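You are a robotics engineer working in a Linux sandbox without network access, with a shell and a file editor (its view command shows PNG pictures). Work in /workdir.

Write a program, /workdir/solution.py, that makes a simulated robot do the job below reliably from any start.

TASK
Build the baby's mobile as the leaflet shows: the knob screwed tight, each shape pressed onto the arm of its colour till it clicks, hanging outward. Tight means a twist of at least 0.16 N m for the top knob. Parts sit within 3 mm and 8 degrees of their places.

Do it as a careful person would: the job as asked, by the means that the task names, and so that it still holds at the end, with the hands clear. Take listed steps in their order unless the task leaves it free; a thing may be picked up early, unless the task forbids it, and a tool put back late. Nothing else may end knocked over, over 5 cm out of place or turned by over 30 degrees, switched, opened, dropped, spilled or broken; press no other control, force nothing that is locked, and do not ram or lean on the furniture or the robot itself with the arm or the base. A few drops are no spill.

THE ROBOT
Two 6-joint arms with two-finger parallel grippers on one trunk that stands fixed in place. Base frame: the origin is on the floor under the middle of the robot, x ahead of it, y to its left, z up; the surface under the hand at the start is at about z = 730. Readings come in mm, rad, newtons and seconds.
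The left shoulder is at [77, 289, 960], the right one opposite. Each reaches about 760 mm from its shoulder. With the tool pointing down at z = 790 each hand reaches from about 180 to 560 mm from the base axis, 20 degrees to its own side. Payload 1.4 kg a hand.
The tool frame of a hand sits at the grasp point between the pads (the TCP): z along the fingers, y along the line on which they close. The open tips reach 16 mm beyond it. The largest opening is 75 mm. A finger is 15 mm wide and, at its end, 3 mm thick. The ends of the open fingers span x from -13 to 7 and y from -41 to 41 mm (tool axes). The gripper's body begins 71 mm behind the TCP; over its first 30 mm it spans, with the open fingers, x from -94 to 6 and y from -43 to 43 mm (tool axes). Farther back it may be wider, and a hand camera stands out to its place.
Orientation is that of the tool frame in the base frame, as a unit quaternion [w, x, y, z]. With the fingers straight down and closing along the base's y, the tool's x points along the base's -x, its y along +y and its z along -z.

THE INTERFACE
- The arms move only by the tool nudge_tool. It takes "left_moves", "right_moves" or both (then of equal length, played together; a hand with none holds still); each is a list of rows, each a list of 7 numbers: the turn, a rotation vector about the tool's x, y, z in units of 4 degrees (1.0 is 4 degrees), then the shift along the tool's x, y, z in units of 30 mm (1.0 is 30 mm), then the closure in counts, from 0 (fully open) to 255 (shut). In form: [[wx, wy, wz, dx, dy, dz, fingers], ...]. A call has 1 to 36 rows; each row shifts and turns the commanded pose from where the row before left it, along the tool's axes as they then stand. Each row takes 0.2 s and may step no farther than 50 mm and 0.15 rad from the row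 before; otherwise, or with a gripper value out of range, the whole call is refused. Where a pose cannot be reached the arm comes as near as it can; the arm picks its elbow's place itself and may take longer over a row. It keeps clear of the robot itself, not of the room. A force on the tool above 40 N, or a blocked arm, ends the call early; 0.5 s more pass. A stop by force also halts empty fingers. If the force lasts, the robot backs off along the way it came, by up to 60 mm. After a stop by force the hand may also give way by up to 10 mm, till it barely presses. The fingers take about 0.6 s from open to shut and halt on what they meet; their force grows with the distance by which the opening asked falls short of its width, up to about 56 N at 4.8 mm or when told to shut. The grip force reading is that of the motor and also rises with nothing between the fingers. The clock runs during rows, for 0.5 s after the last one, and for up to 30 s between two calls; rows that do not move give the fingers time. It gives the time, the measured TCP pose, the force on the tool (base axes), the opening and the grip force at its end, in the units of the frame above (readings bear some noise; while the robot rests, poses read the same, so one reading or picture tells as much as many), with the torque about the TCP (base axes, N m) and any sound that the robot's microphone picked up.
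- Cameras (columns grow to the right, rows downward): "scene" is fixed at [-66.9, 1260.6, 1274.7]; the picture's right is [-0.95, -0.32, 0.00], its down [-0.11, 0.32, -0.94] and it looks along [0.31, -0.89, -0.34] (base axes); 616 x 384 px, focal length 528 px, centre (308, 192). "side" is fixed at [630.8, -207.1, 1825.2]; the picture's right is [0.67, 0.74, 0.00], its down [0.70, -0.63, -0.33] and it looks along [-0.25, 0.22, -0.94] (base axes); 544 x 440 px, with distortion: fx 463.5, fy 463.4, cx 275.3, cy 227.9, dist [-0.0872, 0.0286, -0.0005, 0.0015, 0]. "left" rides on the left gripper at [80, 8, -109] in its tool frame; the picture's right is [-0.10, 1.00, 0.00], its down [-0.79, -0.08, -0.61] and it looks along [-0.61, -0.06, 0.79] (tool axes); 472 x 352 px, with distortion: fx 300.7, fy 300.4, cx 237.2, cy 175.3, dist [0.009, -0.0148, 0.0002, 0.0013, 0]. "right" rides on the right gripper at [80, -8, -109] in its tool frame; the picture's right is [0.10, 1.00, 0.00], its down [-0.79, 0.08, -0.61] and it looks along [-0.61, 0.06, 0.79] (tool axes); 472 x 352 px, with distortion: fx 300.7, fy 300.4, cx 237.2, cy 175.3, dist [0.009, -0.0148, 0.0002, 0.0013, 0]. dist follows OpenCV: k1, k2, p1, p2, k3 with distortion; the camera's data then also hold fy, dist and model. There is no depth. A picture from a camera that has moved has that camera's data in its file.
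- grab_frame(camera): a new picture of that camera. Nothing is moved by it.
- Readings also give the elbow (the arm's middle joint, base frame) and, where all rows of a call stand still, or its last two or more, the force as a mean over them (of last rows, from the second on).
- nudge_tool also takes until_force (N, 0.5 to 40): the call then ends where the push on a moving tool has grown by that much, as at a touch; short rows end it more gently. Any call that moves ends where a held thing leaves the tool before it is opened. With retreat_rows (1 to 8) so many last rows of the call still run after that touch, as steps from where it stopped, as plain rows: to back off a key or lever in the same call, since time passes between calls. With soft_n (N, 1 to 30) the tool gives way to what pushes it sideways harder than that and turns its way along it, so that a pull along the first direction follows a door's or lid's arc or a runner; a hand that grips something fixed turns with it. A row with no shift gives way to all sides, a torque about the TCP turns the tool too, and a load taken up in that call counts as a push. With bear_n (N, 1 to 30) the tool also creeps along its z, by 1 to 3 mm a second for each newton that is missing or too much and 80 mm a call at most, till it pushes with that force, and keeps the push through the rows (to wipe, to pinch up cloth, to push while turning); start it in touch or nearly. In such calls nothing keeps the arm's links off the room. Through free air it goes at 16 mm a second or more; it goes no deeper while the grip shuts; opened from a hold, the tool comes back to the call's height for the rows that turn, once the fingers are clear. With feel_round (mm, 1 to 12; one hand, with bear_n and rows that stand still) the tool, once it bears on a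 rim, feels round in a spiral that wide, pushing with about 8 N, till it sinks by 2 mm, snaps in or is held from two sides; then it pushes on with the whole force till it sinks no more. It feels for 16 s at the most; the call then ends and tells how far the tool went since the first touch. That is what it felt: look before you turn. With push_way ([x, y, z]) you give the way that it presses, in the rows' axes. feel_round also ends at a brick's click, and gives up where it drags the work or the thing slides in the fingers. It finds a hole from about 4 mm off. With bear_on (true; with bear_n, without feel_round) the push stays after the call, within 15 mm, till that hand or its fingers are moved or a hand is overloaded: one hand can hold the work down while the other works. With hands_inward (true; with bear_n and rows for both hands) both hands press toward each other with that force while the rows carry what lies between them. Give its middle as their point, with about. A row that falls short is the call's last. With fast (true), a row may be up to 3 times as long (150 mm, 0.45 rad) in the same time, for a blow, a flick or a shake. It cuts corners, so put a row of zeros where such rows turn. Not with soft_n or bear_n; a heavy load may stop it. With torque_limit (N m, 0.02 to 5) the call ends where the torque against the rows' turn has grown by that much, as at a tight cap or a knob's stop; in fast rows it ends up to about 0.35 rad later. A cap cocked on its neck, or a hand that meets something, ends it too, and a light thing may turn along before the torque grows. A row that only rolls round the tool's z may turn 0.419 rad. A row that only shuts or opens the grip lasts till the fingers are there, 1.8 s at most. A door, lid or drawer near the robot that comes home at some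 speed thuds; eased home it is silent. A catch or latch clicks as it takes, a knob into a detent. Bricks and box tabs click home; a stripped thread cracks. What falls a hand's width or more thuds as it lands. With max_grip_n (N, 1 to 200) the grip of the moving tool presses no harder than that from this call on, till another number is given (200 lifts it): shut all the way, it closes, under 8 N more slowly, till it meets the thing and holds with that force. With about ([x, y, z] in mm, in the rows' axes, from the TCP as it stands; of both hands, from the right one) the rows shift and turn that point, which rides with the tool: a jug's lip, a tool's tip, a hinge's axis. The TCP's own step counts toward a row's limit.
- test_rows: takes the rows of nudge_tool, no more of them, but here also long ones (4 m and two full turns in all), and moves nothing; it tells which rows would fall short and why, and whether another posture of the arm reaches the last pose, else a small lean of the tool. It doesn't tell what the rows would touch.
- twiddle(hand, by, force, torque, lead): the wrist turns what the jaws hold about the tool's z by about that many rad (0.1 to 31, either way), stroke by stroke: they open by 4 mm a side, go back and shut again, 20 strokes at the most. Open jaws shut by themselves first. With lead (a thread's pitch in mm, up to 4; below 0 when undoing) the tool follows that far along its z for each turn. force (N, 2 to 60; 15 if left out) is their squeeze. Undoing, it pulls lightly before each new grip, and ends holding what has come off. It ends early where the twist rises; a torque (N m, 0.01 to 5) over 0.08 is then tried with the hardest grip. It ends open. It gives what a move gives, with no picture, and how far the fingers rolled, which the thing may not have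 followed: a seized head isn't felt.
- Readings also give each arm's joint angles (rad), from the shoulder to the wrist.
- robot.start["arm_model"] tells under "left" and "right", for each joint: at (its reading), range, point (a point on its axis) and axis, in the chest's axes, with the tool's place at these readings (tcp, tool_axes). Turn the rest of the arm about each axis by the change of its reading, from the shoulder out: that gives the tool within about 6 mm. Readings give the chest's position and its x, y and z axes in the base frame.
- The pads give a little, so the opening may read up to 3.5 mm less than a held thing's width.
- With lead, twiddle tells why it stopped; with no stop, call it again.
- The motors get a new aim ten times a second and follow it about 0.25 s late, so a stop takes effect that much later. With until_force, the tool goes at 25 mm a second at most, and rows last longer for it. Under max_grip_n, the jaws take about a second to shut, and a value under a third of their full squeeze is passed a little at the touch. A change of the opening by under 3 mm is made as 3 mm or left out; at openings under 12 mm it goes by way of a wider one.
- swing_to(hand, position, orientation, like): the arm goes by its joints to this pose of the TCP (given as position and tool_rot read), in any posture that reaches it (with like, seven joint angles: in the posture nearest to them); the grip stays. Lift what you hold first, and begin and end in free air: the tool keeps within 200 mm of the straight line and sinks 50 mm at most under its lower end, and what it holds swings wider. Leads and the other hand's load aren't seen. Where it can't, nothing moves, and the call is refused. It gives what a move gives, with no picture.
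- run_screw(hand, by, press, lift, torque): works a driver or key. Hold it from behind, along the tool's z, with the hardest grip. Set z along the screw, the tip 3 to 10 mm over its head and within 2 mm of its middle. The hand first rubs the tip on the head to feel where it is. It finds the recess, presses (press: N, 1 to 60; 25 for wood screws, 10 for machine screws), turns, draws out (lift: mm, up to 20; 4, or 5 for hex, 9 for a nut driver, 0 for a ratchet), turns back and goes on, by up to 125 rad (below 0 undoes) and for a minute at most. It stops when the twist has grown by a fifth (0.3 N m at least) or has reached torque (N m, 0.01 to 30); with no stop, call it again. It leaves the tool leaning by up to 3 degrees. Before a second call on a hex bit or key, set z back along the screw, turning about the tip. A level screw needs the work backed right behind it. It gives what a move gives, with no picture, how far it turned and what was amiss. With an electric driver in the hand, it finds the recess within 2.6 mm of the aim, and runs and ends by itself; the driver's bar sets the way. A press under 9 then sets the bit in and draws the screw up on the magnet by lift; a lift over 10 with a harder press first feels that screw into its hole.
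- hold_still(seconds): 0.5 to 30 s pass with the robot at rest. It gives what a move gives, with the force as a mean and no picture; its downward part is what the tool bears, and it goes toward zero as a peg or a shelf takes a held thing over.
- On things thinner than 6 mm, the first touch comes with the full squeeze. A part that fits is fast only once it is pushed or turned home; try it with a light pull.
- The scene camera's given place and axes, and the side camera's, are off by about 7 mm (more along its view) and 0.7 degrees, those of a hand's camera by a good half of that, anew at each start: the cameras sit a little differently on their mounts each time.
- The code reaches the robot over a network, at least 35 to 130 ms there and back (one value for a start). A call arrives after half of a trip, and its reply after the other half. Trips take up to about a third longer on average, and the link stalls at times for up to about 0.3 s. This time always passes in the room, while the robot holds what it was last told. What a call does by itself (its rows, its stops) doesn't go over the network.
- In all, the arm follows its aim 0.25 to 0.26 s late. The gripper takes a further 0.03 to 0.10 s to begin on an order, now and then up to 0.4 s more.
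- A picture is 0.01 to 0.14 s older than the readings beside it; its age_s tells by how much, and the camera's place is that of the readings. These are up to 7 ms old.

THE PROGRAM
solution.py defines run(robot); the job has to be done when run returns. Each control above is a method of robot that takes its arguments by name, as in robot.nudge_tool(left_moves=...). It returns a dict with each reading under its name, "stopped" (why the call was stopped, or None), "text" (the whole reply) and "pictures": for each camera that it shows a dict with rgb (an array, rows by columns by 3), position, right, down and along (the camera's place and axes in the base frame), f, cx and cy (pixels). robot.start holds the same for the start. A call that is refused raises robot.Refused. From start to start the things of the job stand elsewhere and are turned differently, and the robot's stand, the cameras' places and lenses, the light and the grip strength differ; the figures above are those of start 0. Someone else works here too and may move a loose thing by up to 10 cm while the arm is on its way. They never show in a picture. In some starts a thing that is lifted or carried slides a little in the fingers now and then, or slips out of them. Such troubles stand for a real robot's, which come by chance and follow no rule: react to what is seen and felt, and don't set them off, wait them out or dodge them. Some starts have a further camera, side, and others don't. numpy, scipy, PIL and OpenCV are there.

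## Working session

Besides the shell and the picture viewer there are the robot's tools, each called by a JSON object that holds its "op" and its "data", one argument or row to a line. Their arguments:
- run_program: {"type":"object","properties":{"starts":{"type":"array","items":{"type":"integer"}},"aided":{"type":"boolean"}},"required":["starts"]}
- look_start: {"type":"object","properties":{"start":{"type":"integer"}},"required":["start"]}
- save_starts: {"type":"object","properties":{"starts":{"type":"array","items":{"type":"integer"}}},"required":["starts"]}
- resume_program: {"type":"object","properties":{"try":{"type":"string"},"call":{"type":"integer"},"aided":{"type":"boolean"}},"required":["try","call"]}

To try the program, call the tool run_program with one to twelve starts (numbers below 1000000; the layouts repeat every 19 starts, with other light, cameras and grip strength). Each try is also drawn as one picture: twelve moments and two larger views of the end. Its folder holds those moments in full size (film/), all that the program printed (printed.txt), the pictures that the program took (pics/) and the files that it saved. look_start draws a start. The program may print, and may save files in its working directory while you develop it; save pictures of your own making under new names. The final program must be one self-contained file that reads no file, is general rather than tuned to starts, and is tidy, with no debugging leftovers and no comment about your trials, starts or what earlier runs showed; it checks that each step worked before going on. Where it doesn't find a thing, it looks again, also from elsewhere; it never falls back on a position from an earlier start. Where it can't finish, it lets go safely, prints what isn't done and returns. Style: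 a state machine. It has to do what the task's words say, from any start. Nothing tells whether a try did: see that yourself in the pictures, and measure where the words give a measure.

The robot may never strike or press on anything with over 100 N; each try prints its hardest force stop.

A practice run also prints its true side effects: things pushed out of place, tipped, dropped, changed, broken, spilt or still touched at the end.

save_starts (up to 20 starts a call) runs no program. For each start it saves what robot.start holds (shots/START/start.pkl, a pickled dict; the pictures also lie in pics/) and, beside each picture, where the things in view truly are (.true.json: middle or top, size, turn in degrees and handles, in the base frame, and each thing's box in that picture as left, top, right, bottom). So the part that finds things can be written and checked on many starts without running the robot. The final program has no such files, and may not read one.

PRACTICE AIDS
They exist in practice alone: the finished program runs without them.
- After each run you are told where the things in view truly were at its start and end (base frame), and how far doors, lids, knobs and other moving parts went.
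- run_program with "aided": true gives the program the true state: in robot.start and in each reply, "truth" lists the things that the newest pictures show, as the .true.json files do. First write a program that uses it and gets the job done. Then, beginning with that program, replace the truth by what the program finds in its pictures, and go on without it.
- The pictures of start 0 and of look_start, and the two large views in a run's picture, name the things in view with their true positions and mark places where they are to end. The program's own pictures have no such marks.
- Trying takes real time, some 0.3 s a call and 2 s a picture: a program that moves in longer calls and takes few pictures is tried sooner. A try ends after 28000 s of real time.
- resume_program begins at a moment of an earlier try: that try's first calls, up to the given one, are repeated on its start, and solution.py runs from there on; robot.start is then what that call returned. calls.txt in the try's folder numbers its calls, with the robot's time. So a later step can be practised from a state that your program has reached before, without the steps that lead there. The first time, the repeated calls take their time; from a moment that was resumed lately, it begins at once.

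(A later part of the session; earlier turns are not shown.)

```bash
cd /workdir && ./lg 027 . 230 | tail -42
```

```text
[372 563s] part [-0.03, 0.04, 0.13] lag [ -7. 13. -22. 15. 1. -56.] [ 1.58 -1.54 0.9 ]
[373 565s] part [0.02, 0.0, 0.07] lag [ -8. 10. -18. 3. -2. -57.] [ 3.83 -4.21 1.94]
[374 567s] part [0.04, 0.0, 0.05] lag [-11. 9. -16. 7. -5. -60.] [ 3.08 -3.72 0.28]
[375 567s] stroke 1 [ -2. 2.31 222.42] [ 0.87 0.33 1.46 1.32 1.56 -1.64] 28.7 [('knob', [329.0, 48.0, 964.0], 57.0), ('mast', [328.0, 49.0, 856.0], 1.0)] [ -0.75 -1.63 200.04]
[382 580s] part [-0.09, -0.03, 0.09] lag [ -5. 23. -27. 20. 7. -53.] [-4.59 3.31 -0.04]
[383 582s] part [-0.03, 0.03, 0.07] lag [ -5. 19. -27. 9. 4. -52.] [ 2.8 -3.06 3.19]
[384 584s] part [0.03, 0.05, 0.09] lag [ -7. 10. -14. -1. -1. -59.] [ 2.52 -3.45 3.59]
[385 586s] part [0.04, 0.04, 0.07] lag [-12. 9. -13. 2. -5. -64.] [ 2.5 -3.22 2.25]
[386 586s] stroke 2 [ -1.56 1.89 222.9 ] [ 0.87 0.33 1.45 1.33 1.56 -1.61] 28.3 [('knob', [330.0, 49.0, 963.0], -112.0), ('mast', [328.0, 50.0, 856.0], 1.0)] [ -0.58 -1.42 199.56]
[393 599s] part [-0.05, 0.01, 0.09] lag [ -7. 29. -39. 29. 5. -57.] [-5.31 3.8 0.28]
[394 601s] part [-0.09, -0.06, 0.07] lag [ -6. 14. -22. 22. 4. -60.] [ 3.37 -3.81 2.24]
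[395 604s] part [-0.04, 0.02, 0.06] lag [ -8. 1. -5. -0. 0. -57.] [ 3.6 -4.25 1.86]
[396 606s] part [0.07, -0.02, 0.04] lag [-10. 8. -15. 11. -9. -61.] [ 3.39 -3.81 0.89]
[397 606s] stroke 3 [ -1.1 3.42 222.07] [ 0.87 0.34 1.45 1.33 1.55 -1.62] 28.3 [('knob', [330.0, 48.0, 963.0], 78.0), ('mast', [328.0, 49.0, 856.0], 2.0)] [ -0.56 -1.46 198.95]
[404 619s] part [-0.06, 0.04, 0.1] lag [ -7. 28. -37. 31. 8. -57.] [-4.35 2.74 0. ]
[405 619s] [('knob', [328.0, 51.0, 963.0], 43.0), ('mast', [327.0, 51.0, 856.0], 0.0), ('foot', [327.0, 51.0, 760.0], 124.0)]
[406 622s] part [-0.08, 0.02, 0.07] lag [ -6. 13. -22. 20. 9. -57.] [-1.18 0.73 0.41]
[407 622s] [('knob', [328.0, 50.0, 963.0], -5.0), ('mast', [328.0, 50.0, 856.0], 0.0), ('foot', [327.0, 51.0, 760.0], 124.0)]
[408 624s] part [-0.04, 0.06, 0.09] lag [ -7. 4. -9. -1. 7. -59.] [ 3.3 -3.92 1.39]
[409 624s] [('knob', [330.0, 48.0, 962.0], -51.0), ('mast', [328.0, 49.0, 856.0], 1.0), ('foot', [327.0, 51.0, 760.0], 124.0)]
[410 626s] part [0.05, -0.03, 0.07] lag [-10. 1. -5. -1. -6. -61.] [ 3.35 -3.85 0.49]
[411 626s] [('knob', [331.0, 45.0, 962.0], -94.0), ('mast', [329.0, 48.0, 856.0], 3.0), ('foot', [327.0, 51.0, 760.0], 124.0)]
[412 626s] stroke 4 [ -3.08 -1.07 221.53] [ 0.88 0.37 1.4 1.36 1.56 -1.63] 28.7 [('knob', [331.0, 45.0, 962.0], -94.0), ('mast', [329.0, 48.0, 856.0], 3.0)] [ -0.67 -1.4 198.23]
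[419 639s] part [-0.01, 0.0, 0.07] lag [ -4. 30. -39. 31. 5. -50.] [-4.36 3.45 0.14]
[420 639s] [('knob', [328.0, 52.0, 962.0], -131.0), ('mast', [327.0, 51.0, 856.0], 0.0), ('foot', [327.0, 51.0, 760.0], 124.0)]
[421 642s] part [-0.12, 0.09, 0.07] lag [ -8. 14. -20. 16. 11. -58.] [ 3.7 -4.28 2.55]
[422 642s] [('knob', [327.0, 50.0, 962.0], -180.0), ('mast', [327.0, 50.0, 856.0], -1.0), ('foot', [327.0, 51.0, 760.0], 124.0)]
[423 644s] part [0.03, 0.02, 0.11] lag [ -7. 9. -14. 2. -4. -59.] [ 3.21 -4.09 2. ]
[424 644s] [('knob', [329.0, 50.0, 962.0], 135.0), ('mast', [328.0, 50.0, 856.0], 0.0), ('foot', [327.0, 51.0, 760.0], 124.0)]
[425 647s] part [0.06, -0.01, 0.1] lag [-10. 8. -14. 5. -7. -56.] [ 3.07 -3.66 1.71]
[426 647s] [('knob', [331.0, 46.0, 962.0], 90.0), ('mast', [329.0, 49.0, 856.0], 2.0), ('foot', [327.0, 51.0, 760.0], 124.0)]
[427 647s] stroke 5 [ -3.34 -1.79 221.69] [ 0.88 0.35 1.43 1.34 1.57 -1.66] 28.7 [('knob', [331.0, 46.0, 962.0], 90.0), ('mast', [329.0, 49.0, 856.0], 2.0)] [ -0.93 -1.47 197.59]
[434 659s] part [0.0, -0.03, 0.13] lag [ -4. 23. -30. 26. 3. -51.] [-4.94 3.71 -0.17]
[435 659s] [('knob', [328.0, 51.0, 961.0], 57.0), ('mast', [328.0, 51.0, 856.0], -1.0), ('foot', [327.0, 51.0, 760.0], 124.0)]
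[436 662s] part [-0.02, 0.01, 0.29] lag [ -4. 12. -18. 23. 17. -79.] [ 3.39 -4.76 1.85]
[437 662s] [('knob', [327.0, 51.0, 961.0], 19.0), ('mast', [327.0, 51.0, 856.0], -2.0), ('foot', [327.0, 51.0, 760.0], 124.0)]
[438 665s] part [-0.05, 0.02, 0.3] lag [ -8. -2. -1. 1. 9. -78.] [ 2.71 -3.81 0.56]
[439 665s] [('knob', [330.0, 51.0, 961.0], 7.0), ('mast', [330.0, 51.0, 856.0], -7.0), ('foot', [330.0, 51.0, 760.0], 119.0)]
[440 667s] part [-0.17, -0.12, 0.33] lag [-13. 2. -10. 29. -10. -91.] [ 4.4 -4.08 0.18]
[441 667s] [('knob', [339.0, 46.0, 961.0], -42.0), ('mast', [339.0, 46.0, 856.0], -55.0), ('foot', [340.0, 46.0, 760.0], 72.0)]
[442 667s] stroke 6 [ -3.19 7.53 221.21] [ 0.87 0.33 1.46 1.31 1.57 -1.75] 27.9 [('knob', [339.0, 46.0, 961.0], -42.0), ('mast', [339.0, 46.0, 856.0], -55.0)] [ -1.04 -1.46 197.51]
[442 667s] foot [-12 5 0]; mast [-5 2 0]; disc [-3 0 1]; knob [0 0 0]; yellow/blue arm [-2 1 0]; pink/teal arm [-2 1 0]; orange/purple arm [-1 1 0]; cloud [-2 0 0]; fish [-2 0 0]; moon [-3 0 0]; star [-1 -1 0]
```

```bash
cd /workdir && cat > dev/t11.py <<'E'
C=pickle.load(open(rundir(sys.argv[1])+'/calls.pkl','rb'))
for n,name,kw,o in C:
    if n in eval(sys.argv[2]):
        print(n,{k:v for k,v in o.items() if k.startswith(('left ','right ','sound','stop')) or k in('left_joint angles',)})
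E
dev/r.sh dev/t11.py 026 "324,332,336,339"; python3 - <<'E'
import pickle
C=pickle.load(open('/workdir/runs/027_start0/calls.pkl','rb'))
print(list(C[-2][3]))
for t in C[-1][3]['truth']:
    if 'knob' in t['name'] or 'cloud' in t['name']: print(t)
E
```

```text
324 {'stopped': None}
332 {'stopped': None}
336 {'stopped': None, 'left_joint angles': [0.658, 0.435, 0.0, 1.304, 1.396, 1.571, 1.147], "left joints allow a turn about the tool's z of": [3.316, -0.873]}
339 {'stopped': None}
['stopped', 'text', 'taken', 'truth']
{'name': 'top knob', 'centre': [339.0, 46.0, 961.0], 'size': [30.0, 30.0, 25.0], 'yaw': -42.0, 'tilt': 0, 'foot_top_z': [949.0, 974.0]}
{'name': 'blue hanging cloud', 'centre': [370.0, -314.0, 799.0], 'size': [32.0, 56.0, 78.0], 'yaw': -2.0, 'tilt': 5, 'foot_top_z': [759.0, 840.0]}
```

View /workdir/runs/027_start0/film.png

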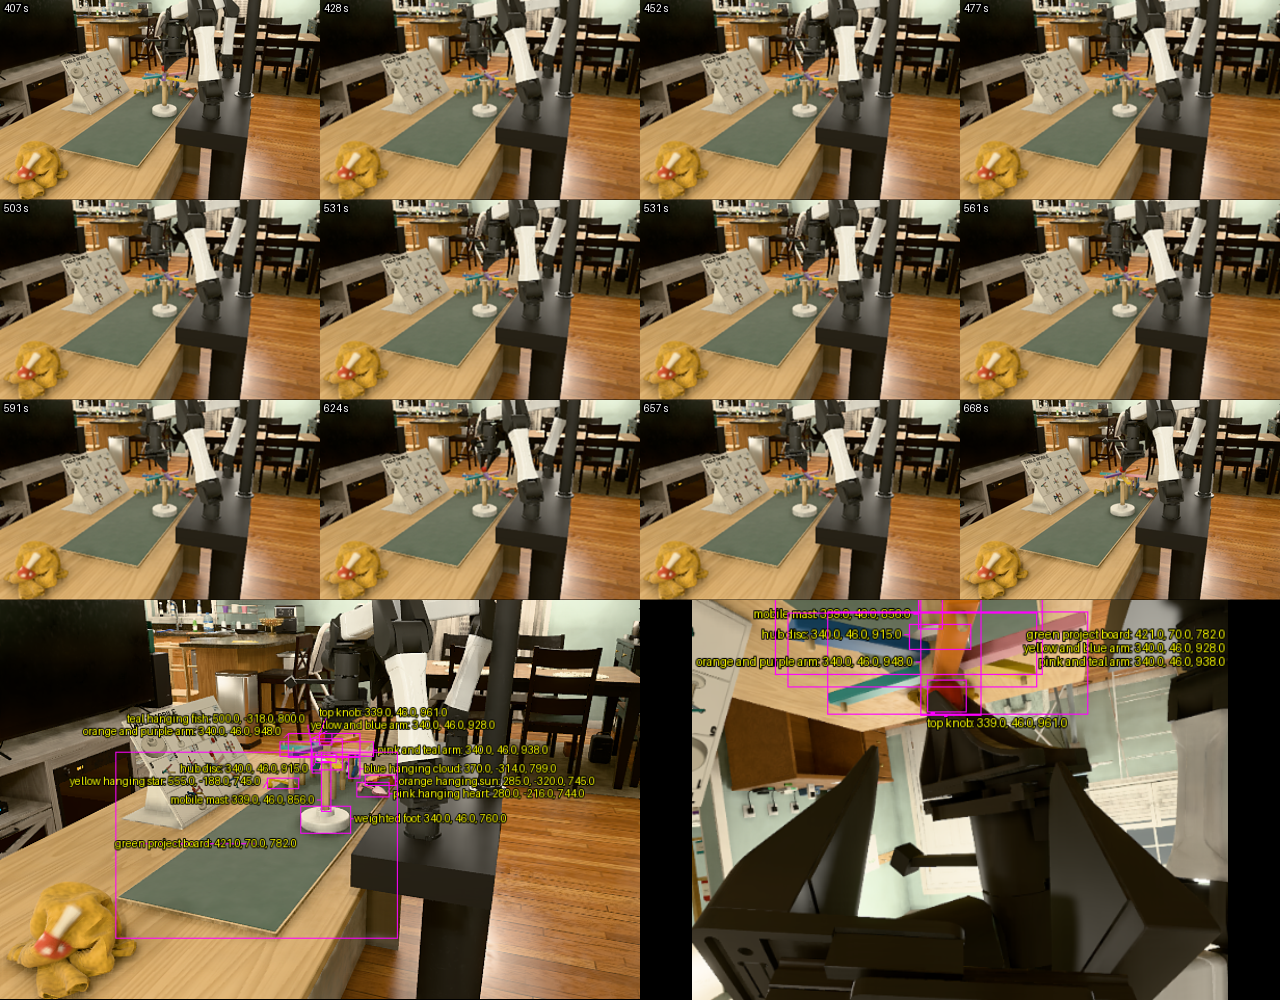

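```bash
cd /workdir && python3 - <<'E'
s=open('src/i_job.py').read()
s=s.replace('''            return "mast", [shift(z=STUD_TOP - 4) @ spin(UP, yaw) for yaw in range(0, 360, 30)], 12
''','''            return "mast", [shift(z=STUD_TOP - 4) @ spin(UP, yaw) for yaw in range(0, 360, 30)], 12
        arm = next(arm for arm in ARMS if SHAPES[name] in ARMS[arm])
        return arm, [spin(UP, 180 * ARMS[arm].index(SHAPES[name])) @ shift(PIN_RADIUS, 0, 9.5)], 20
''')
open('src/i_job.py','w').write(s)
E
cat > dev/x1.py <<'E'
def full(n):
    t=DEV.truth[TRUE[n]];return n,t['centre'],t['yaw'],t['tilt'],t['foot_top_z']
def experiment(j):
    h=j.hand;w=j.world;o=h.other
    h.open(50);h.droop=DROOP;h.resync()
    h.line(shift(z=12)@h.pose);h.travel(PARKED)
    w.value['foot']=turned(w.value['foot'],spin(UP,-55));w.value['foot'][:2,3]+=(12,-5)
    w.add('mast','foot',frame((0,0,12),UP*twist(w.value['mast'])[5]),WOBBLE*2)
    w.loosen('foot',spread(5,0.3,0.3,6));o.look();log(errors(w))
    j.part='cloud';j.prepare();j.pick();j.seat()
    h=j.hand;o=h.other
    j.align(13)
    log(full('cloud'),full('yellow/blue arm'))
    for k in range(5):
        h.creep(w.joints_for(h.side,j.tool_over_seat(j.misfit()[2]-1.5))-h.joints);h.play([],rest=2)
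        o.sight();log('down',j.misfit(),h.force,full('cloud'),full('yellow/blue arm'))
        if h.force[2]>5: break
E
./mk.py -r 027 442 dev/xlib.py dev/x1.py
```

```text
resume runs/027_start0 442
```

{"op": "resume_program", "data": {
  "try": "runs/027_start0",
  "call": 442,
  "aided": true
}}

```text
start 0: the program ran to its end; ended at 726 s after 41 calls; force stops 0; side effects: wm cloud is still touched; picture: runs/028_start0/film.png
truly, at the start (base frame, mm): weighted foot middle [526.0, -32.0, 760.0], turned 119.0 degrees; mobile mast middle [321.0, 73.0, 749.0], turned 115.0 degrees; hub disc middle [568.0, 287.0, 743.0], turned 164.0 degrees; yellow and blue arm middle [479.0, 359.0, 748.0], turned -92.0 degrees; pink and teal arm middle [354.0, 442.0, 748.0], turned 92.0 degrees; orange and purple arm middle [414.0, 360.0, 748.0], turned 88.0 degrees; top knob middle [543.0, 172.0, 751.0], turned -19.0 degrees; yellow hanging star middle [555.0, -188.0, 745.0], turned -141.0 degrees; blue hanging cloud middle [370.0, -313.0, 799.0], turned -2.0 degrees; pink hanging heart middle [280.0, -216.0, 744.0], turned 178.0 degrees; teal hanging fish middle [500.0, -318.0, 800.0], turned -2.0 degrees; orange hanging sun middle [285.0, -321.0, 745.0], turned -6.0 degrees; purple hanging moon middle [419.0, -409.0, 752.0], turned -92.0 degrees; green project board middle [421.0, 70.0, 782.0], turned -92.0 degrees
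truly, at the end (base frame, mm): weighted foot middle [340.0, 46.0, 760.0], turned 71.0 degrees; mobile mast middle [340.0, 46.0, 856.0], turned -53.0 degrees; hub disc middle [340.0, 46.0, 915.0], turned 66.0 degrees; yellow and blue arm middle [340.0, 46.0, 928.0], turned 126.0 degrees; pink and teal arm middle [340.0, 46.0, 938.0], turned -174.0 degrees; orange and purple arm middle [340.0, 46.0, 948.0], turned -114.0 degrees; top knob middle [340.0, 46.0, 961.0], turned -40.0 degrees; yellow hanging star middle [555.0, -188.0, 745.0], turned -141.0 degrees; blue hanging cloud middle [404.0, -45.0, 909.0], turned 125.0 degrees; pink hanging heart middle [280.0, -216.0, 744.0], turned 178.0 degrees; teal hanging fish middle [500.0, -318.0, 800.0], turned -2.0 degrees; orange hanging sun middle [285.0, -320.0, 745.0], turned 11.0 degrees; purple hanging moon middle [419.0, -409.0, 752.0], turned -92.0 degrees; green project board middle [421.0, 70.0, 782.0], turned -92.0 degrees; baby mobile leaflet middle [761.0, -35.0, 863.0], turned -92.0 degrees
calls 483 clock 726 real 68 cpu 7
```

```bash
cd /workdir && ./lg 028 . 260 | tail -42
```

```text
[447 678s] foot [0 0 0]; mast [-1 0 0]; disc [-1 0 1]; knob [0 1 0]; yellow/blue arm [0 1 0]; pink/teal arm [0 1 0]; orange/purple arm [0 1 0]; cloud [-2 0 0]; fish [-2 0 0]; moon [-3 0 0]; star [-1 -1 0]; heart [-1 1 0]; sun [-2 -1 -1]
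[447 678s] plan right 1.3406955262658486 18.0 [0. 0. 8.] z at pick [ 0.4 -0.12 -0.91] at goal [-0.12 0.31 -0.94] [407.46 -33.7 927.71]
[453 688s] err [ 0.72 -0.22 0.79]
[455 690s] err [-0.49 -0.01 0.17] [-4. 0.5 0. ]
[456 690s] before grip [-0.05 0.26 0.35 0. 0.01 -0.01]
[457 692s] gripped 16.4 18.0 [-4.82 0.25 1.02]
[459 694s] lifted 16.4 [-1.3 0.3 -2.5] pinch [0.21 0.2 9.42] [ 0.62 -0.23 0.48 0.01 -0.04 -0. ] [-3.8 -0.66 -6.48 7.28 2.88 4.62]
[462 705s] rel [ 3.11 -1.49 25.3 -0.7 -0.61 -0.38] (([-0.39, 0.92, 0. ]), (0.37770207466673983))
[463 707s] vantage [1.07 0.06 1.65 0.88 2.14 1.47]
[465 713s] rel [ 3.01 -1.37 25.43 -0.76 -0.72 -0.36] (([-1. , -0.03, 0. ]), (0.22561956650086018))
[468 715s] align [-0.35 0.27 0. ] [ 0.07 -0.02 11.55 -0.71 -0.02 0.39] (([-0.35, 0.93, 0. ]), (0.12485745445859625))
[468 715s] ('cloud', [404.0, -45.0, 914.0], 126.0, 3, [873.0, 954.0]) ('yellow/blue arm', [340.0, 46.0, 928.0], 125.0, 0, [919.0, 938.0])
[471 718s] down [-0.12 -0.03 9.62 0.22 0.1 -0.39] [6.02 3.66 1.63] ('cloud', [404.0, -45.0, 912.0], 125.0, 2, [872.0, 952.0]) ('yellow/blue arm', [340.0, 46.0, 928.0], 126.0, 0, [919.0, 938.0])
[474 720s] down [-0.63 0.32 9.64 0.02 -0.03 0.21] [-5.68 -3.71 -2.35] ('cloud', [404.0, -45.0, 913.0], 125.0, 2, [873.0, 953.0]) ('yellow/blue arm', [340.0, 46.0, 928.0], 126.0, 0, [919.0, 938.0])
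[477 722s] down [ 0.8 -0.4 7.86 0.01 -0.02 0.12] [5.39 3.5 1.61] ('cloud', [404.0, -45.0, 910.0], 125.0, 2, [870.0, 950.0]) ('yellow/blue arm', [340.0, 46.0, 928.0], 125.0, 0, [919.0, 938.0])
[480 724s] down [-0.42 -0.38 7.28 -0.09 0.1 -0.18] [ 1.62 0.49 -0.07] ('cloud', [403.0, -45.0, 910.0], 125.0, 2, [870.0, 950.0]) ('yellow/blue arm', [340.0, 46.0, 928.0], 126.0, 0, [919.0, 938.0])
[483 726s] down [-0.82 0.5 5.89 0.05 0.12 -0.04] [2.76 1.72 1.41] ('cloud', [404.0, -45.0, 909.0], 125.0, 2, [869.0, 949.0]) ('yellow/blue arm', [340.0, 46.0, 928.0], 126.0, 0, [919.0, 938.0])
[483 726s] foot [0 0 0]; mast [-1 0 0]; disc [-1 0 0]; knob [-1 1 0]; yellow/blue arm [0 1 0]; pink/teal arm [-1 1 0]; orange/purple arm [-1 1 0]; cloud [-1 1 -1]; fish [-2 0 0]; moon [-3 0 0]; star [-1 -1 0]; heart [-1 1 0]; sun [-2 0 -1]
```

```bash
cd /workdir && cat >> dev/xlib.py <<'E'
def full(n):
    t=DEV.truth[TRUE[n]];return n[:6],t['centre'],t['yaw'],t['tilt'],t['foot_top_z']
E
cat > dev/x1.py <<'E'
def experiment(j):
    h=j.hand;w=j.world;o=h.other
    for k in range(14):
        z=j.misfit()[2]
        if h.force[2]<4: h.creep(w.joints_for(h.side,j.tool_over_seat(z-1.5))-h.joints)
        else: h.glide(h.pushing(j.tool_over_seat(z),-(h.force[2]+2.5)*UP,j.mouth()),2)
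        r=h.play([],rest=2)
        o.sight();log('down',j.misfit(),h.force,full('cloud'),full('yellow/blue arm')[1:],full('foot')[1:],[(k,v) for k,v in r.items() if 'ound' in k])
        if h.force[2]>24 or DEV.truth[TRUE['foot']]['tilt']>3: break
E
./mk.py -r 028 483 dev/xlib.py dev/x1.py
```

```text
resume runs/028_start0 483
```

{"op": "resume_program", "data": {
  "try": "runs/028_start0",
  "call": 483,
  "aided": true
}}

```text
start 0: the program ran to its end; ended at 757 s after 42 calls; force stops 0; side effects: wm arm yellow is still touched; wm cloud is still touched; picture: runs/029_start0/film.png
truly, at the start (base frame, mm): weighted foot middle [526.0, -32.0, 760.0], turned 119.0 degrees; mobile mast middle [321.0, 73.0, 749.0], turned 115.0 degrees; hub disc middle [568.0, 287.0, 743.0], turned 164.0 degrees; yellow and blue arm middle [479.0, 359.0, 748.0], turned -92.0 degrees; pink and teal arm middle [354.0, 442.0, 748.0], turned 92.0 degrees; orange and purple arm middle [414.0, 360.0, 748.0], turned 88.0 degrees; top knob middle [543.0, 172.0, 751.0], turned -19.0 degrees; yellow hanging star middle [555.0, -188.0, 745.0], turned -141.0 degrees; blue hanging cloud middle [370.0, -313.0, 799.0], turned -2.0 degrees; pink hanging heart middle [280.0, -216.0, 744.0], turned 178.0 degrees; teal hanging fish middle [500.0, -318.0, 800.0], turned -2.0 degrees; orange hanging sun middle [285.0, -321.0, 745.0], turned -6.0 degrees; purple hanging moon middle [419.0, -409.0, 752.0], turned -92.0 degrees; green project board middle [421.0, 70.0, 782.0], turned -92.0 degrees
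truly, at the end (base frame, mm): weighted foot middle [339.0, 46.0, 760.0], turned 71.0 degrees; mobile mast middle [342.0, 41.0, 856.0], turned -49.0 degrees; hub disc middle [344.0, 38.0, 915.0], turned 69.0 degrees; yellow and blue arm middle [345.0, 37.0, 928.0], turned 129.0 degrees; pink and teal arm middle [345.0, 36.0, 938.0], turned -170.0 degrees; orange and purple arm middle [346.0, 35.0, 948.0], turned -110.0 degrees; top knob middle [346.0, 35.0, 961.0], turned -36.0 degrees; yellow hanging star middle [555.0, -188.0, 745.0], turned -141.0 degrees; blue hanging cloud middle [414.0, -48.0, 892.0], turned 124.0 degrees; pink hanging heart middle [280.0, -216.0, 744.0], turned 178.0 degrees; teal hanging fish middle [500.0, -318.0, 800.0], turned -2.0 degrees; orange hanging sun middle [285.0, -320.0, 745.0], turned 11.0 degrees; purple hanging moon middle [419.0, -409.0, 752.0], turned -92.0 degrees; green project board middle [421.0, 70.0, 782.0], turned -92.0 degrees; baby mobile leaflet middle [761.0, -35.0, 863.0], turned -92.0 degrees
calls 525 clock 757 real 103 cpu 1
```

```bash
cd /workdir && ./lg 029 . 260 | tail -42
```

```text
[486 728s] down [ 0.59 -0.1 3.64 -0.07 0.11 -0.18] [4.14 2.63 1.58] ('cloud', [403.0, -45.0, 906.0], 125.0, 2, [866.0, 946.0]) ([340.0, 46.0, 928.0], 126.0, 0, [919.0, 938.0]) ([340.0, 46.0, 760.0], 71.0, 0, [739.0, 781.0]) []
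[489 730s] down [-1.35 0.14 3.22 0.04 0.06 0.38] [-1.06 -1.11 -0.88] ('cloud', [404.0, -45.0, 906.0], 125.0, 2, [866.0, 946.0]) ([339.0, 46.0, 928.0], 126.0, 0, [919.0, 938.0]) ([340.0, 46.0, 760.0], 71.0, 0, [739.0, 781.0]) []
[492 732s] down [-0.42 0.13 2.42 -0.04 -0.01 -0.19] [2.65 1.3 1.17] ('cloud', [403.0, -45.0, 906.0], 125.0, 2, [865.0, 946.0]) ([339.0, 46.0, 928.0], 126.0, 0, [919.0, 938.0]) ([340.0, 46.0, 760.0], 71.0, 0, [739.0, 781.0]) []
[495 734s] down [ 0.96 0.84 1.02 0.14 -0.09 -0.06] [5.08 2.96 3.2 ] ('cloud', [405.0, -46.0, 904.0], 125.0, 2, [864.0, 944.0]) ([340.0, 45.0, 928.0], 126.0, 0, [918.0, 939.0]) ([340.0, 46.0, 760.0], 71.0, 0, [739.0, 781.0]) []
[498 736s] down [ 1.3 1.66 0.01 0.52 -0.37 0.19] [1.98 0.72 2.43] ('cloud', [407.0, -46.0, 903.0], 125.0, 2, [863.0, 943.0]) ([341.0, 44.0, 928.0], 127.0, 1, [917.0, 940.0]) ([340.0, 46.0, 760.0], 71.0, 0, [739.0, 781.0]) []
[501 739s] down [ 1.38 1.66 -1.47 0.46 -0.36 -0.06] [-3.41 -4.5 1.94] ('cloud', [407.0, -46.0, 902.0], 125.0, 2, [863.0, 942.0]) ([341.0, 43.0, 928.0], 127.0, 1, [917.0, 940.0]) ([340.0, 46.0, 760.0], 71.0, 0, [739.0, 781.0]) []
[504 741s] down [ 1.58 0.76 -1.76 0.32 -0.37 -0.26] [ 4.14 -0.39 7.54] ('cloud', [407.0, -47.0, 902.0], 125.0, 2, [862.0, 942.0]) ([340.0, 43.0, 928.0], 127.0, 1, [916.0, 940.0]) ([339.0, 46.0, 760.0], 71.0, 0, [739.0, 781.0]) []
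[507 744s] down [ 4.75 3.06 -4.21 0.49 -1.03 -0.43] [-0.34 -1.94 6.3 ] ('cloud', [410.0, -49.0, 900.0], 125.0, 2, [860.0, 940.0]) ([341.0, 40.0, 929.0], 129.0, 2, [914.0, 943.0]) ([339.0, 46.0, 760.0], 71.0, 0, [739.0, 781.0]) []
[510 746s] down [ 5.09 3.86 -4.81 0.53 -1.14 -0.44] [ 1.06 -1.56 8.13] ('cloud', [412.0, -49.0, 900.0], 125.0, 2, [860.0, 940.0]) ([342.0, 39.0, 929.0], 129.0, 3, [914.0, 943.0]) ([339.0, 46.0, 760.0], 71.0, 0, [739.0, 781.0]) []
[511 747s] nudge_tool heard: snap
[513 748s] down [ 6.12 4.33 -7. 0.95 -1.24 -0.42] [ 1.57 -1.02 7.75] ('cloud', [412.0, -47.0, 897.0], 124.0, 2, [857.0, 937.0]) ([343.0, 40.0, 928.0], 129.0, 3, [912.0, 944.0]) ([339.0, 46.0, 760.0], 71.0, 0, [739.0, 781.0]) []
[516 750s] down [ 6.62 4.54 -8.21 0.98 -1.34 -0.43] [ 3.89 -0.82 11.23] ('cloud', [413.0, -47.0, 896.0], 124.0, 3, [856.0, 935.0]) ([343.0, 39.0, 928.0], 129.0, 4, [911.0, 945.0]) ([339.0, 46.0, 760.0], 71.0, 0, [739.0, 781.0]) []
[519 752s] down [ 7.53 4.56 -10.07 0.82 -1.53 -0.35] [-1.36 -4.36 11.5 ] ('cloud', [413.0, -47.0, 895.0], 124.0, 4, [855.0, 935.0]) ([344.0, 38.0, 928.0], 129.0, 4, [910.0, 946.0]) ([339.0, 46.0, 760.0], 71.0, 0, [739.0, 781.0]) []
[522 754s] down [ 7.92 4.72 -10.98 0.95 -1.48 -0.27] [ 3.07 -2.45 15.81] ('cloud', [413.0, -48.0, 894.0], 124.0, 4, [854.0, 934.0]) ([344.0, 38.0, 928.0], 129.0, 5, [909.0, 947.0]) ([339.0, 46.0, 760.0], 71.0, 0, [739.0, 781.0]) []
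[525 757s] down [ 9.02 4.45 -13.52 1.31 -1.85 -0.34] [ 3.72 -2.72 20.6 ] ('cloud', [414.0, -48.0, 892.0], 124.0, 5, [852.0, 933.0]) ([345.0, 37.0, 928.0], 129.0, 5, [908.0, 948.0]) ([339.0, 46.0, 760.0], 71.0, 0, [739.0, 781.0]) []
[525 757s] foot [1 0 0]; mast [-3 5 0]; disc [-5 8 0]; knob [-7 12 0]; yellow/blue arm [-5 10 0]; pink/teal arm [-6 11 0]; orange/purple arm [-7 12 0]; cloud [-2 -3 -3]; fish [-2 0 0]; moon [-3 0 0]; star [-1 -1 0]; heart [-1 1 0]; sun [-2 0 -1
```

```bash
cd /workdir && ls runs | tail -3
cat > dev/x1.py <<'E'
def experiment(j):
    h=j.hand;w=j.world;o=h.other
    for z in (-6,-2,0):
        h.line(j.tool_over_seat(z),3,free=False);h.play([],rest=2);o.sight();log('up',j.misfit(),h.force,full('cloud'),full('yellow/blue arm')[1:])
    h.open(34);o.sight();log('open',full('cloud'),full('yellow/blue arm')[1:],full('mast'))
    w.add('cloud','yellow/blue arm',j.seat_pose,spread(0.3,2,3,5));w.loosen('mast',4*WOBBLE)
    h.line(h.pose@shift(z=-45));h.look();o.look();log(j.misfit(),twist(w.value['mast'])*(1,1,1,57,57,57),full('cloud'),full('yellow/blue arm')[1:],full('mast'))
    h.travel(PARKED)
    h=o;o=h.other
    p=w.pose('knob')[:3,3];o.travel(o.vantage(p,(300,400),unit([-0.3,-1,0.3]),40,(),('knob','mast',*ARMS)));o.look()
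    h.open(45)
    cands=[w.pose('mast')@shift(z=218.5)@spin(UP,a)@spin(LEFT,180) for a in range(0,360,10)]
    t0=min(cands,key=lambda t:np.nan_to_num(abs(w.joints_for('left',t)[5]-1.6),nan=9))
    h.travel(w.joints_for('left',shift(z=15)@t0),8);h.look();h.line(t0);h.settle(t0);h.grip()
    a=0
    for f in (6,12,20,28):
        h.glide(h.pushing(t0@spin(UP,a),-f*UP),3)
        r=h.play([h.pushing(t0@spin(UP,a+d),-f*UP) for d in np.arange(3,25,3)],rest=3);a+=24
        o.sight();log('turn',f,h.force,r['left_wrist_torque'],(1000*(arm_joints(h.side,h.command)-h.joints)).round(),tr('knob','mast','foot'))
E
./mk.py -r 029 525 dev/xlib.py dev/x1.py
```

```text
027_start0
028_start0
029_start0
resume runs/029_start0 525
```

{"op": "resume_program", "data": {
  "try": "runs/029_start0",
  "call": 525,
  "aided": true
}}

```text
start 0: the program ran to its end; ended at 806 s after 35 calls; force stops 0; side effects: wm knob is still touched; picture: runs/030_start0/film.png
truly, at the start (base frame, mm): weighted foot middle [526.0, -32.0, 760.0], turned 119.0 degrees; mobile mast middle [321.0, 73.0, 749.0], turned 115.0 degrees; hub disc middle [568.0, 287.0, 743.0], turned 164.0 degrees; yellow and blue arm middle [479.0, 359.0, 748.0], turned -92.0 degrees; pink and teal arm middle [354.0, 442.0, 748.0], turned 92.0 degrees; orange and purple arm middle [414.0, 360.0, 748.0], turned 88.0 degrees; top knob middle [543.0, 172.0, 751.0], turned -19.0 degrees; yellow hanging star middle [555.0, -188.0, 745.0], turned -141.0 degrees; blue hanging cloud middle [370.0, -313.0, 799.0], turned -2.0 degrees; pink hanging heart middle [280.0, -216.0, 744.0], turned 178.0 degrees; teal hanging fish middle [500.0, -318.0, 800.0], turned -2.0 degrees; orange hanging sun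 middle [285.0, -321.0, 745.0], turned -6.0 degrees; purple hanging moon middle [419.0, -409.0, 752.0], turned -92.0 degrees; green project board middle [421.0, 70.0, 782.0], turned -92.0 degrees
truly, at the end (base frame, mm): weighted foot middle [348.0, 44.0, 760.0], turned 58.0 degrees; mobile mast middle [347.0, 43.0, 856.0], turned -69.0 degrees; hub disc middle [347.0, 43.0, 915.0], turned 49.0 degrees; yellow and blue arm middle [346.0, 43.0, 928.0], turned 109.0 degrees; pink and teal arm middle [346.0, 43.0, 938.0], turned 169.0 degrees; orange and purple arm middle [346.0, 43.0, 948.0], turned -131.0 degrees; top knob middle [346.0, 43.0, 961.0], turned -77.0 degrees; yellow hanging star middle [555.0, -188.0, 745.0], turned -141.0 degrees; blue hanging cloud middle [382.0, -63.0, 903.0], turned 104.0 degrees; pink hanging heart middle [280.0, -216.0, 744.0], turned 178.0 degrees; teal hanging fish middle [500.0, -318.0, 800.0], turned -2.0 degrees; orange hanging sun middle [285.0, -320.0, 745.0], turned 11.0 degrees; purple hanging moon middle [419.0, -409.0, 752.0], turned -92.0 degrees; green project board middle [420.0, 70.0, 782.0], turned -92.0 degrees; baby mobile leaflet middle [761.0, -35.0, 863.0], turned -92.0 degrees
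calls 560 clock 806 real 84 cpu 4
```

```bash
cd /workdir && ./lg 030 . 260 | tail -42; dev/r.sh dev/t9.py 029 "511," | head -20 | cut -c1-500
```

```text
[528 760s] up [ 5.71 5.14 -6.41 1.18 -1.56 -0.4 ] [-0.13 -1.61 1.68] ('cloud', [412.0, -46.0, 896.0], 124.0, 3, [856.0, 936.0]) ([343.0, 40.0, 928.0], 129.0, 3, [912.0, 945.0])
[531 762s] up [ 3.87 4.96 -3.16 1.03 -1. -0.33] [-3.98 -2.66 -3.84] ('cloud', [411.0, -45.0, 899.0], 124.0, 2, [860.0, 939.0]) ([342.0, 42.0, 929.0], 129.0, 2, [915.0, 942.0])
[534 764s] up [ 3.06 5.11 -1.26 1.03 -1.01 -0.33] [-4.29 -3.14 -4.01] ('cloud', [411.0, -44.0, 901.0], 124.0, 2, [862.0, 941.0]) ([342.0, 43.0, 930.0], 129.0, 2, [917.0, 943.0])
[536 766s] open ('cloud', [411.0, -44.0, 900.0], 124.0, 2, [860.0, 940.0]) ([342.0, 43.0, 929.0], 129.0, 2, [916.0, 941.0]) ('mast', [341.0, 44.0, 856.0], -49.0, 2, [751.0, 962.0])
[539 767s] [ 0.36 -0.32 0.44 2.21 0.08 -4.3 ] [ -0.4 -0.45 11.97 0.49 -1.09 157.33] ('cloud', [411.0, -44.0, 900.0], 124.0, 2, [860.0, 940.0]) ([342.0, 43.0, 929.0], 129.0, 2, [916.0, 941.0]) ('mast', [341.0, 44.0, 856.0], -49.0, 2, [751.0, 962.0])
[551 794s] turn 6 [-4.02 4.48 1.97] [-0.13, -0.18, 0.4] [ 2. 7. 2. -11. 7. -39.] [('knob', [342.0, 43.0, 961.0], -41.0), ('mast', [341.0, 45.0, 856.0], -54.0), ('foot', [339.0, 46.0, 760.0], 71.0)]
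[554 798s] turn 12 [ 1.94 1.36 10.03] [-0.28, -0.06, 0.52] [ 6. 8. 14. -14. 6. -50.] [('knob', [347.0, 42.0, 961.0], -63.0), ('mast', [347.0, 43.0, 856.0], -68.0), ('foot', [348.0, 44.0, 760.0], 59.0)]
[557 802s] turn 20 [-0.78 4.86 12.48] [-0.32, 0.01, 0.59] [ 6. 15. 13. -28. 1. -60.] [('knob', [347.0, 43.0, 961.0], -77.0), ('mast', [348.0, 43.0, 856.0], -70.0), ('foot', [348.0, 44.0, 760.0], 59.0)]
[560 806s] turn 28 [ 0.56 3.47 19.51] [-0.23, 0.14, 0.55] [ 3. 24. 14. -42. -10. -49.] [('knob', [346.0, 43.0, 961.0], -77.0), ('mast', [347.0, 43.0, 856.0], -69.0), ('foot', [348.0, 44.0, 760.0], 58.0)]
[560 806s] foot [-9 2 0]; mast [-7 1 0]; disc [-6 0 1]; knob [-4 -1 0]; yellow/blue arm [-4 0 0]; pink/teal arm [-4 0 1]; orange/purple arm [-4 0 0]; cloud [29 19 -4]; fish [-3 0 0]; moon [-4 0 0]; star [-2 -1 0]; heart [-2 1 0]; sun [-3 0
511 ['stopped', 'text', 'clock', 'left_position', 'left_tool_rot', 'left_force', 'left_wrist_torque', 'left_opening', 'left_finger_force', 'left_joint angles', 'left_elbow', 'right_position', 'right_tool_rot', 'right_force', 'right_wrist_torque', 'right_opening', 'right_finger_force', 'right_joint angles', 'right_elbow', "right joints allow a turn about the tool's z of", 'chest position', 'chest axes', 'heard', 'truth'] 
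 clock: 746.8
left_position: [300.7, -33.8, 1045.5]
left_tool_rot: [0.332, -0.258, 0.891, -0.17]
left_force: [0.4, 0.8, 0.5]
left_wrist_torque: [0.04, 0.05, -0.03]
left_opening: 75.0
left_finger_force: 0.0
left_joint angles: [1.073, 0.065, 0.0, 1.637, 0.892, 2.136, 1.473]
left_elbow: [78.0, 267.1, 1223.0]
right_position: [408.1, -31.4, 944.0]
right_tool_rot: [-0.13, 0.788, -0.588, -0.128]
right_force: [2.4, -1.5, 8.6]
right_wrist_torque: [0.1, 0.05, -0.01]
right_opening: 16.2
right_finger_force: 56.2
right_joint angles: [0.627, 0.557, 0.0, 1.241, 1.166, 1.248, -1.204]
right_elbow: [189.0, -207.0, 1184.1]
right joints allow a turn about the tool's z of: [3.316, -0.698]
chest position: [0.1, 0.2, 960.0]
```

```bash
cd /workdir
cat > dev/x1.py <<'E'
EXP_AT=lambda j: j.state=='choose'
def experiment(j): say('missing',[n for n in MODELS if n not in j.world])
E
./mk.py dev/x1.py
```

```text
(no output)
```

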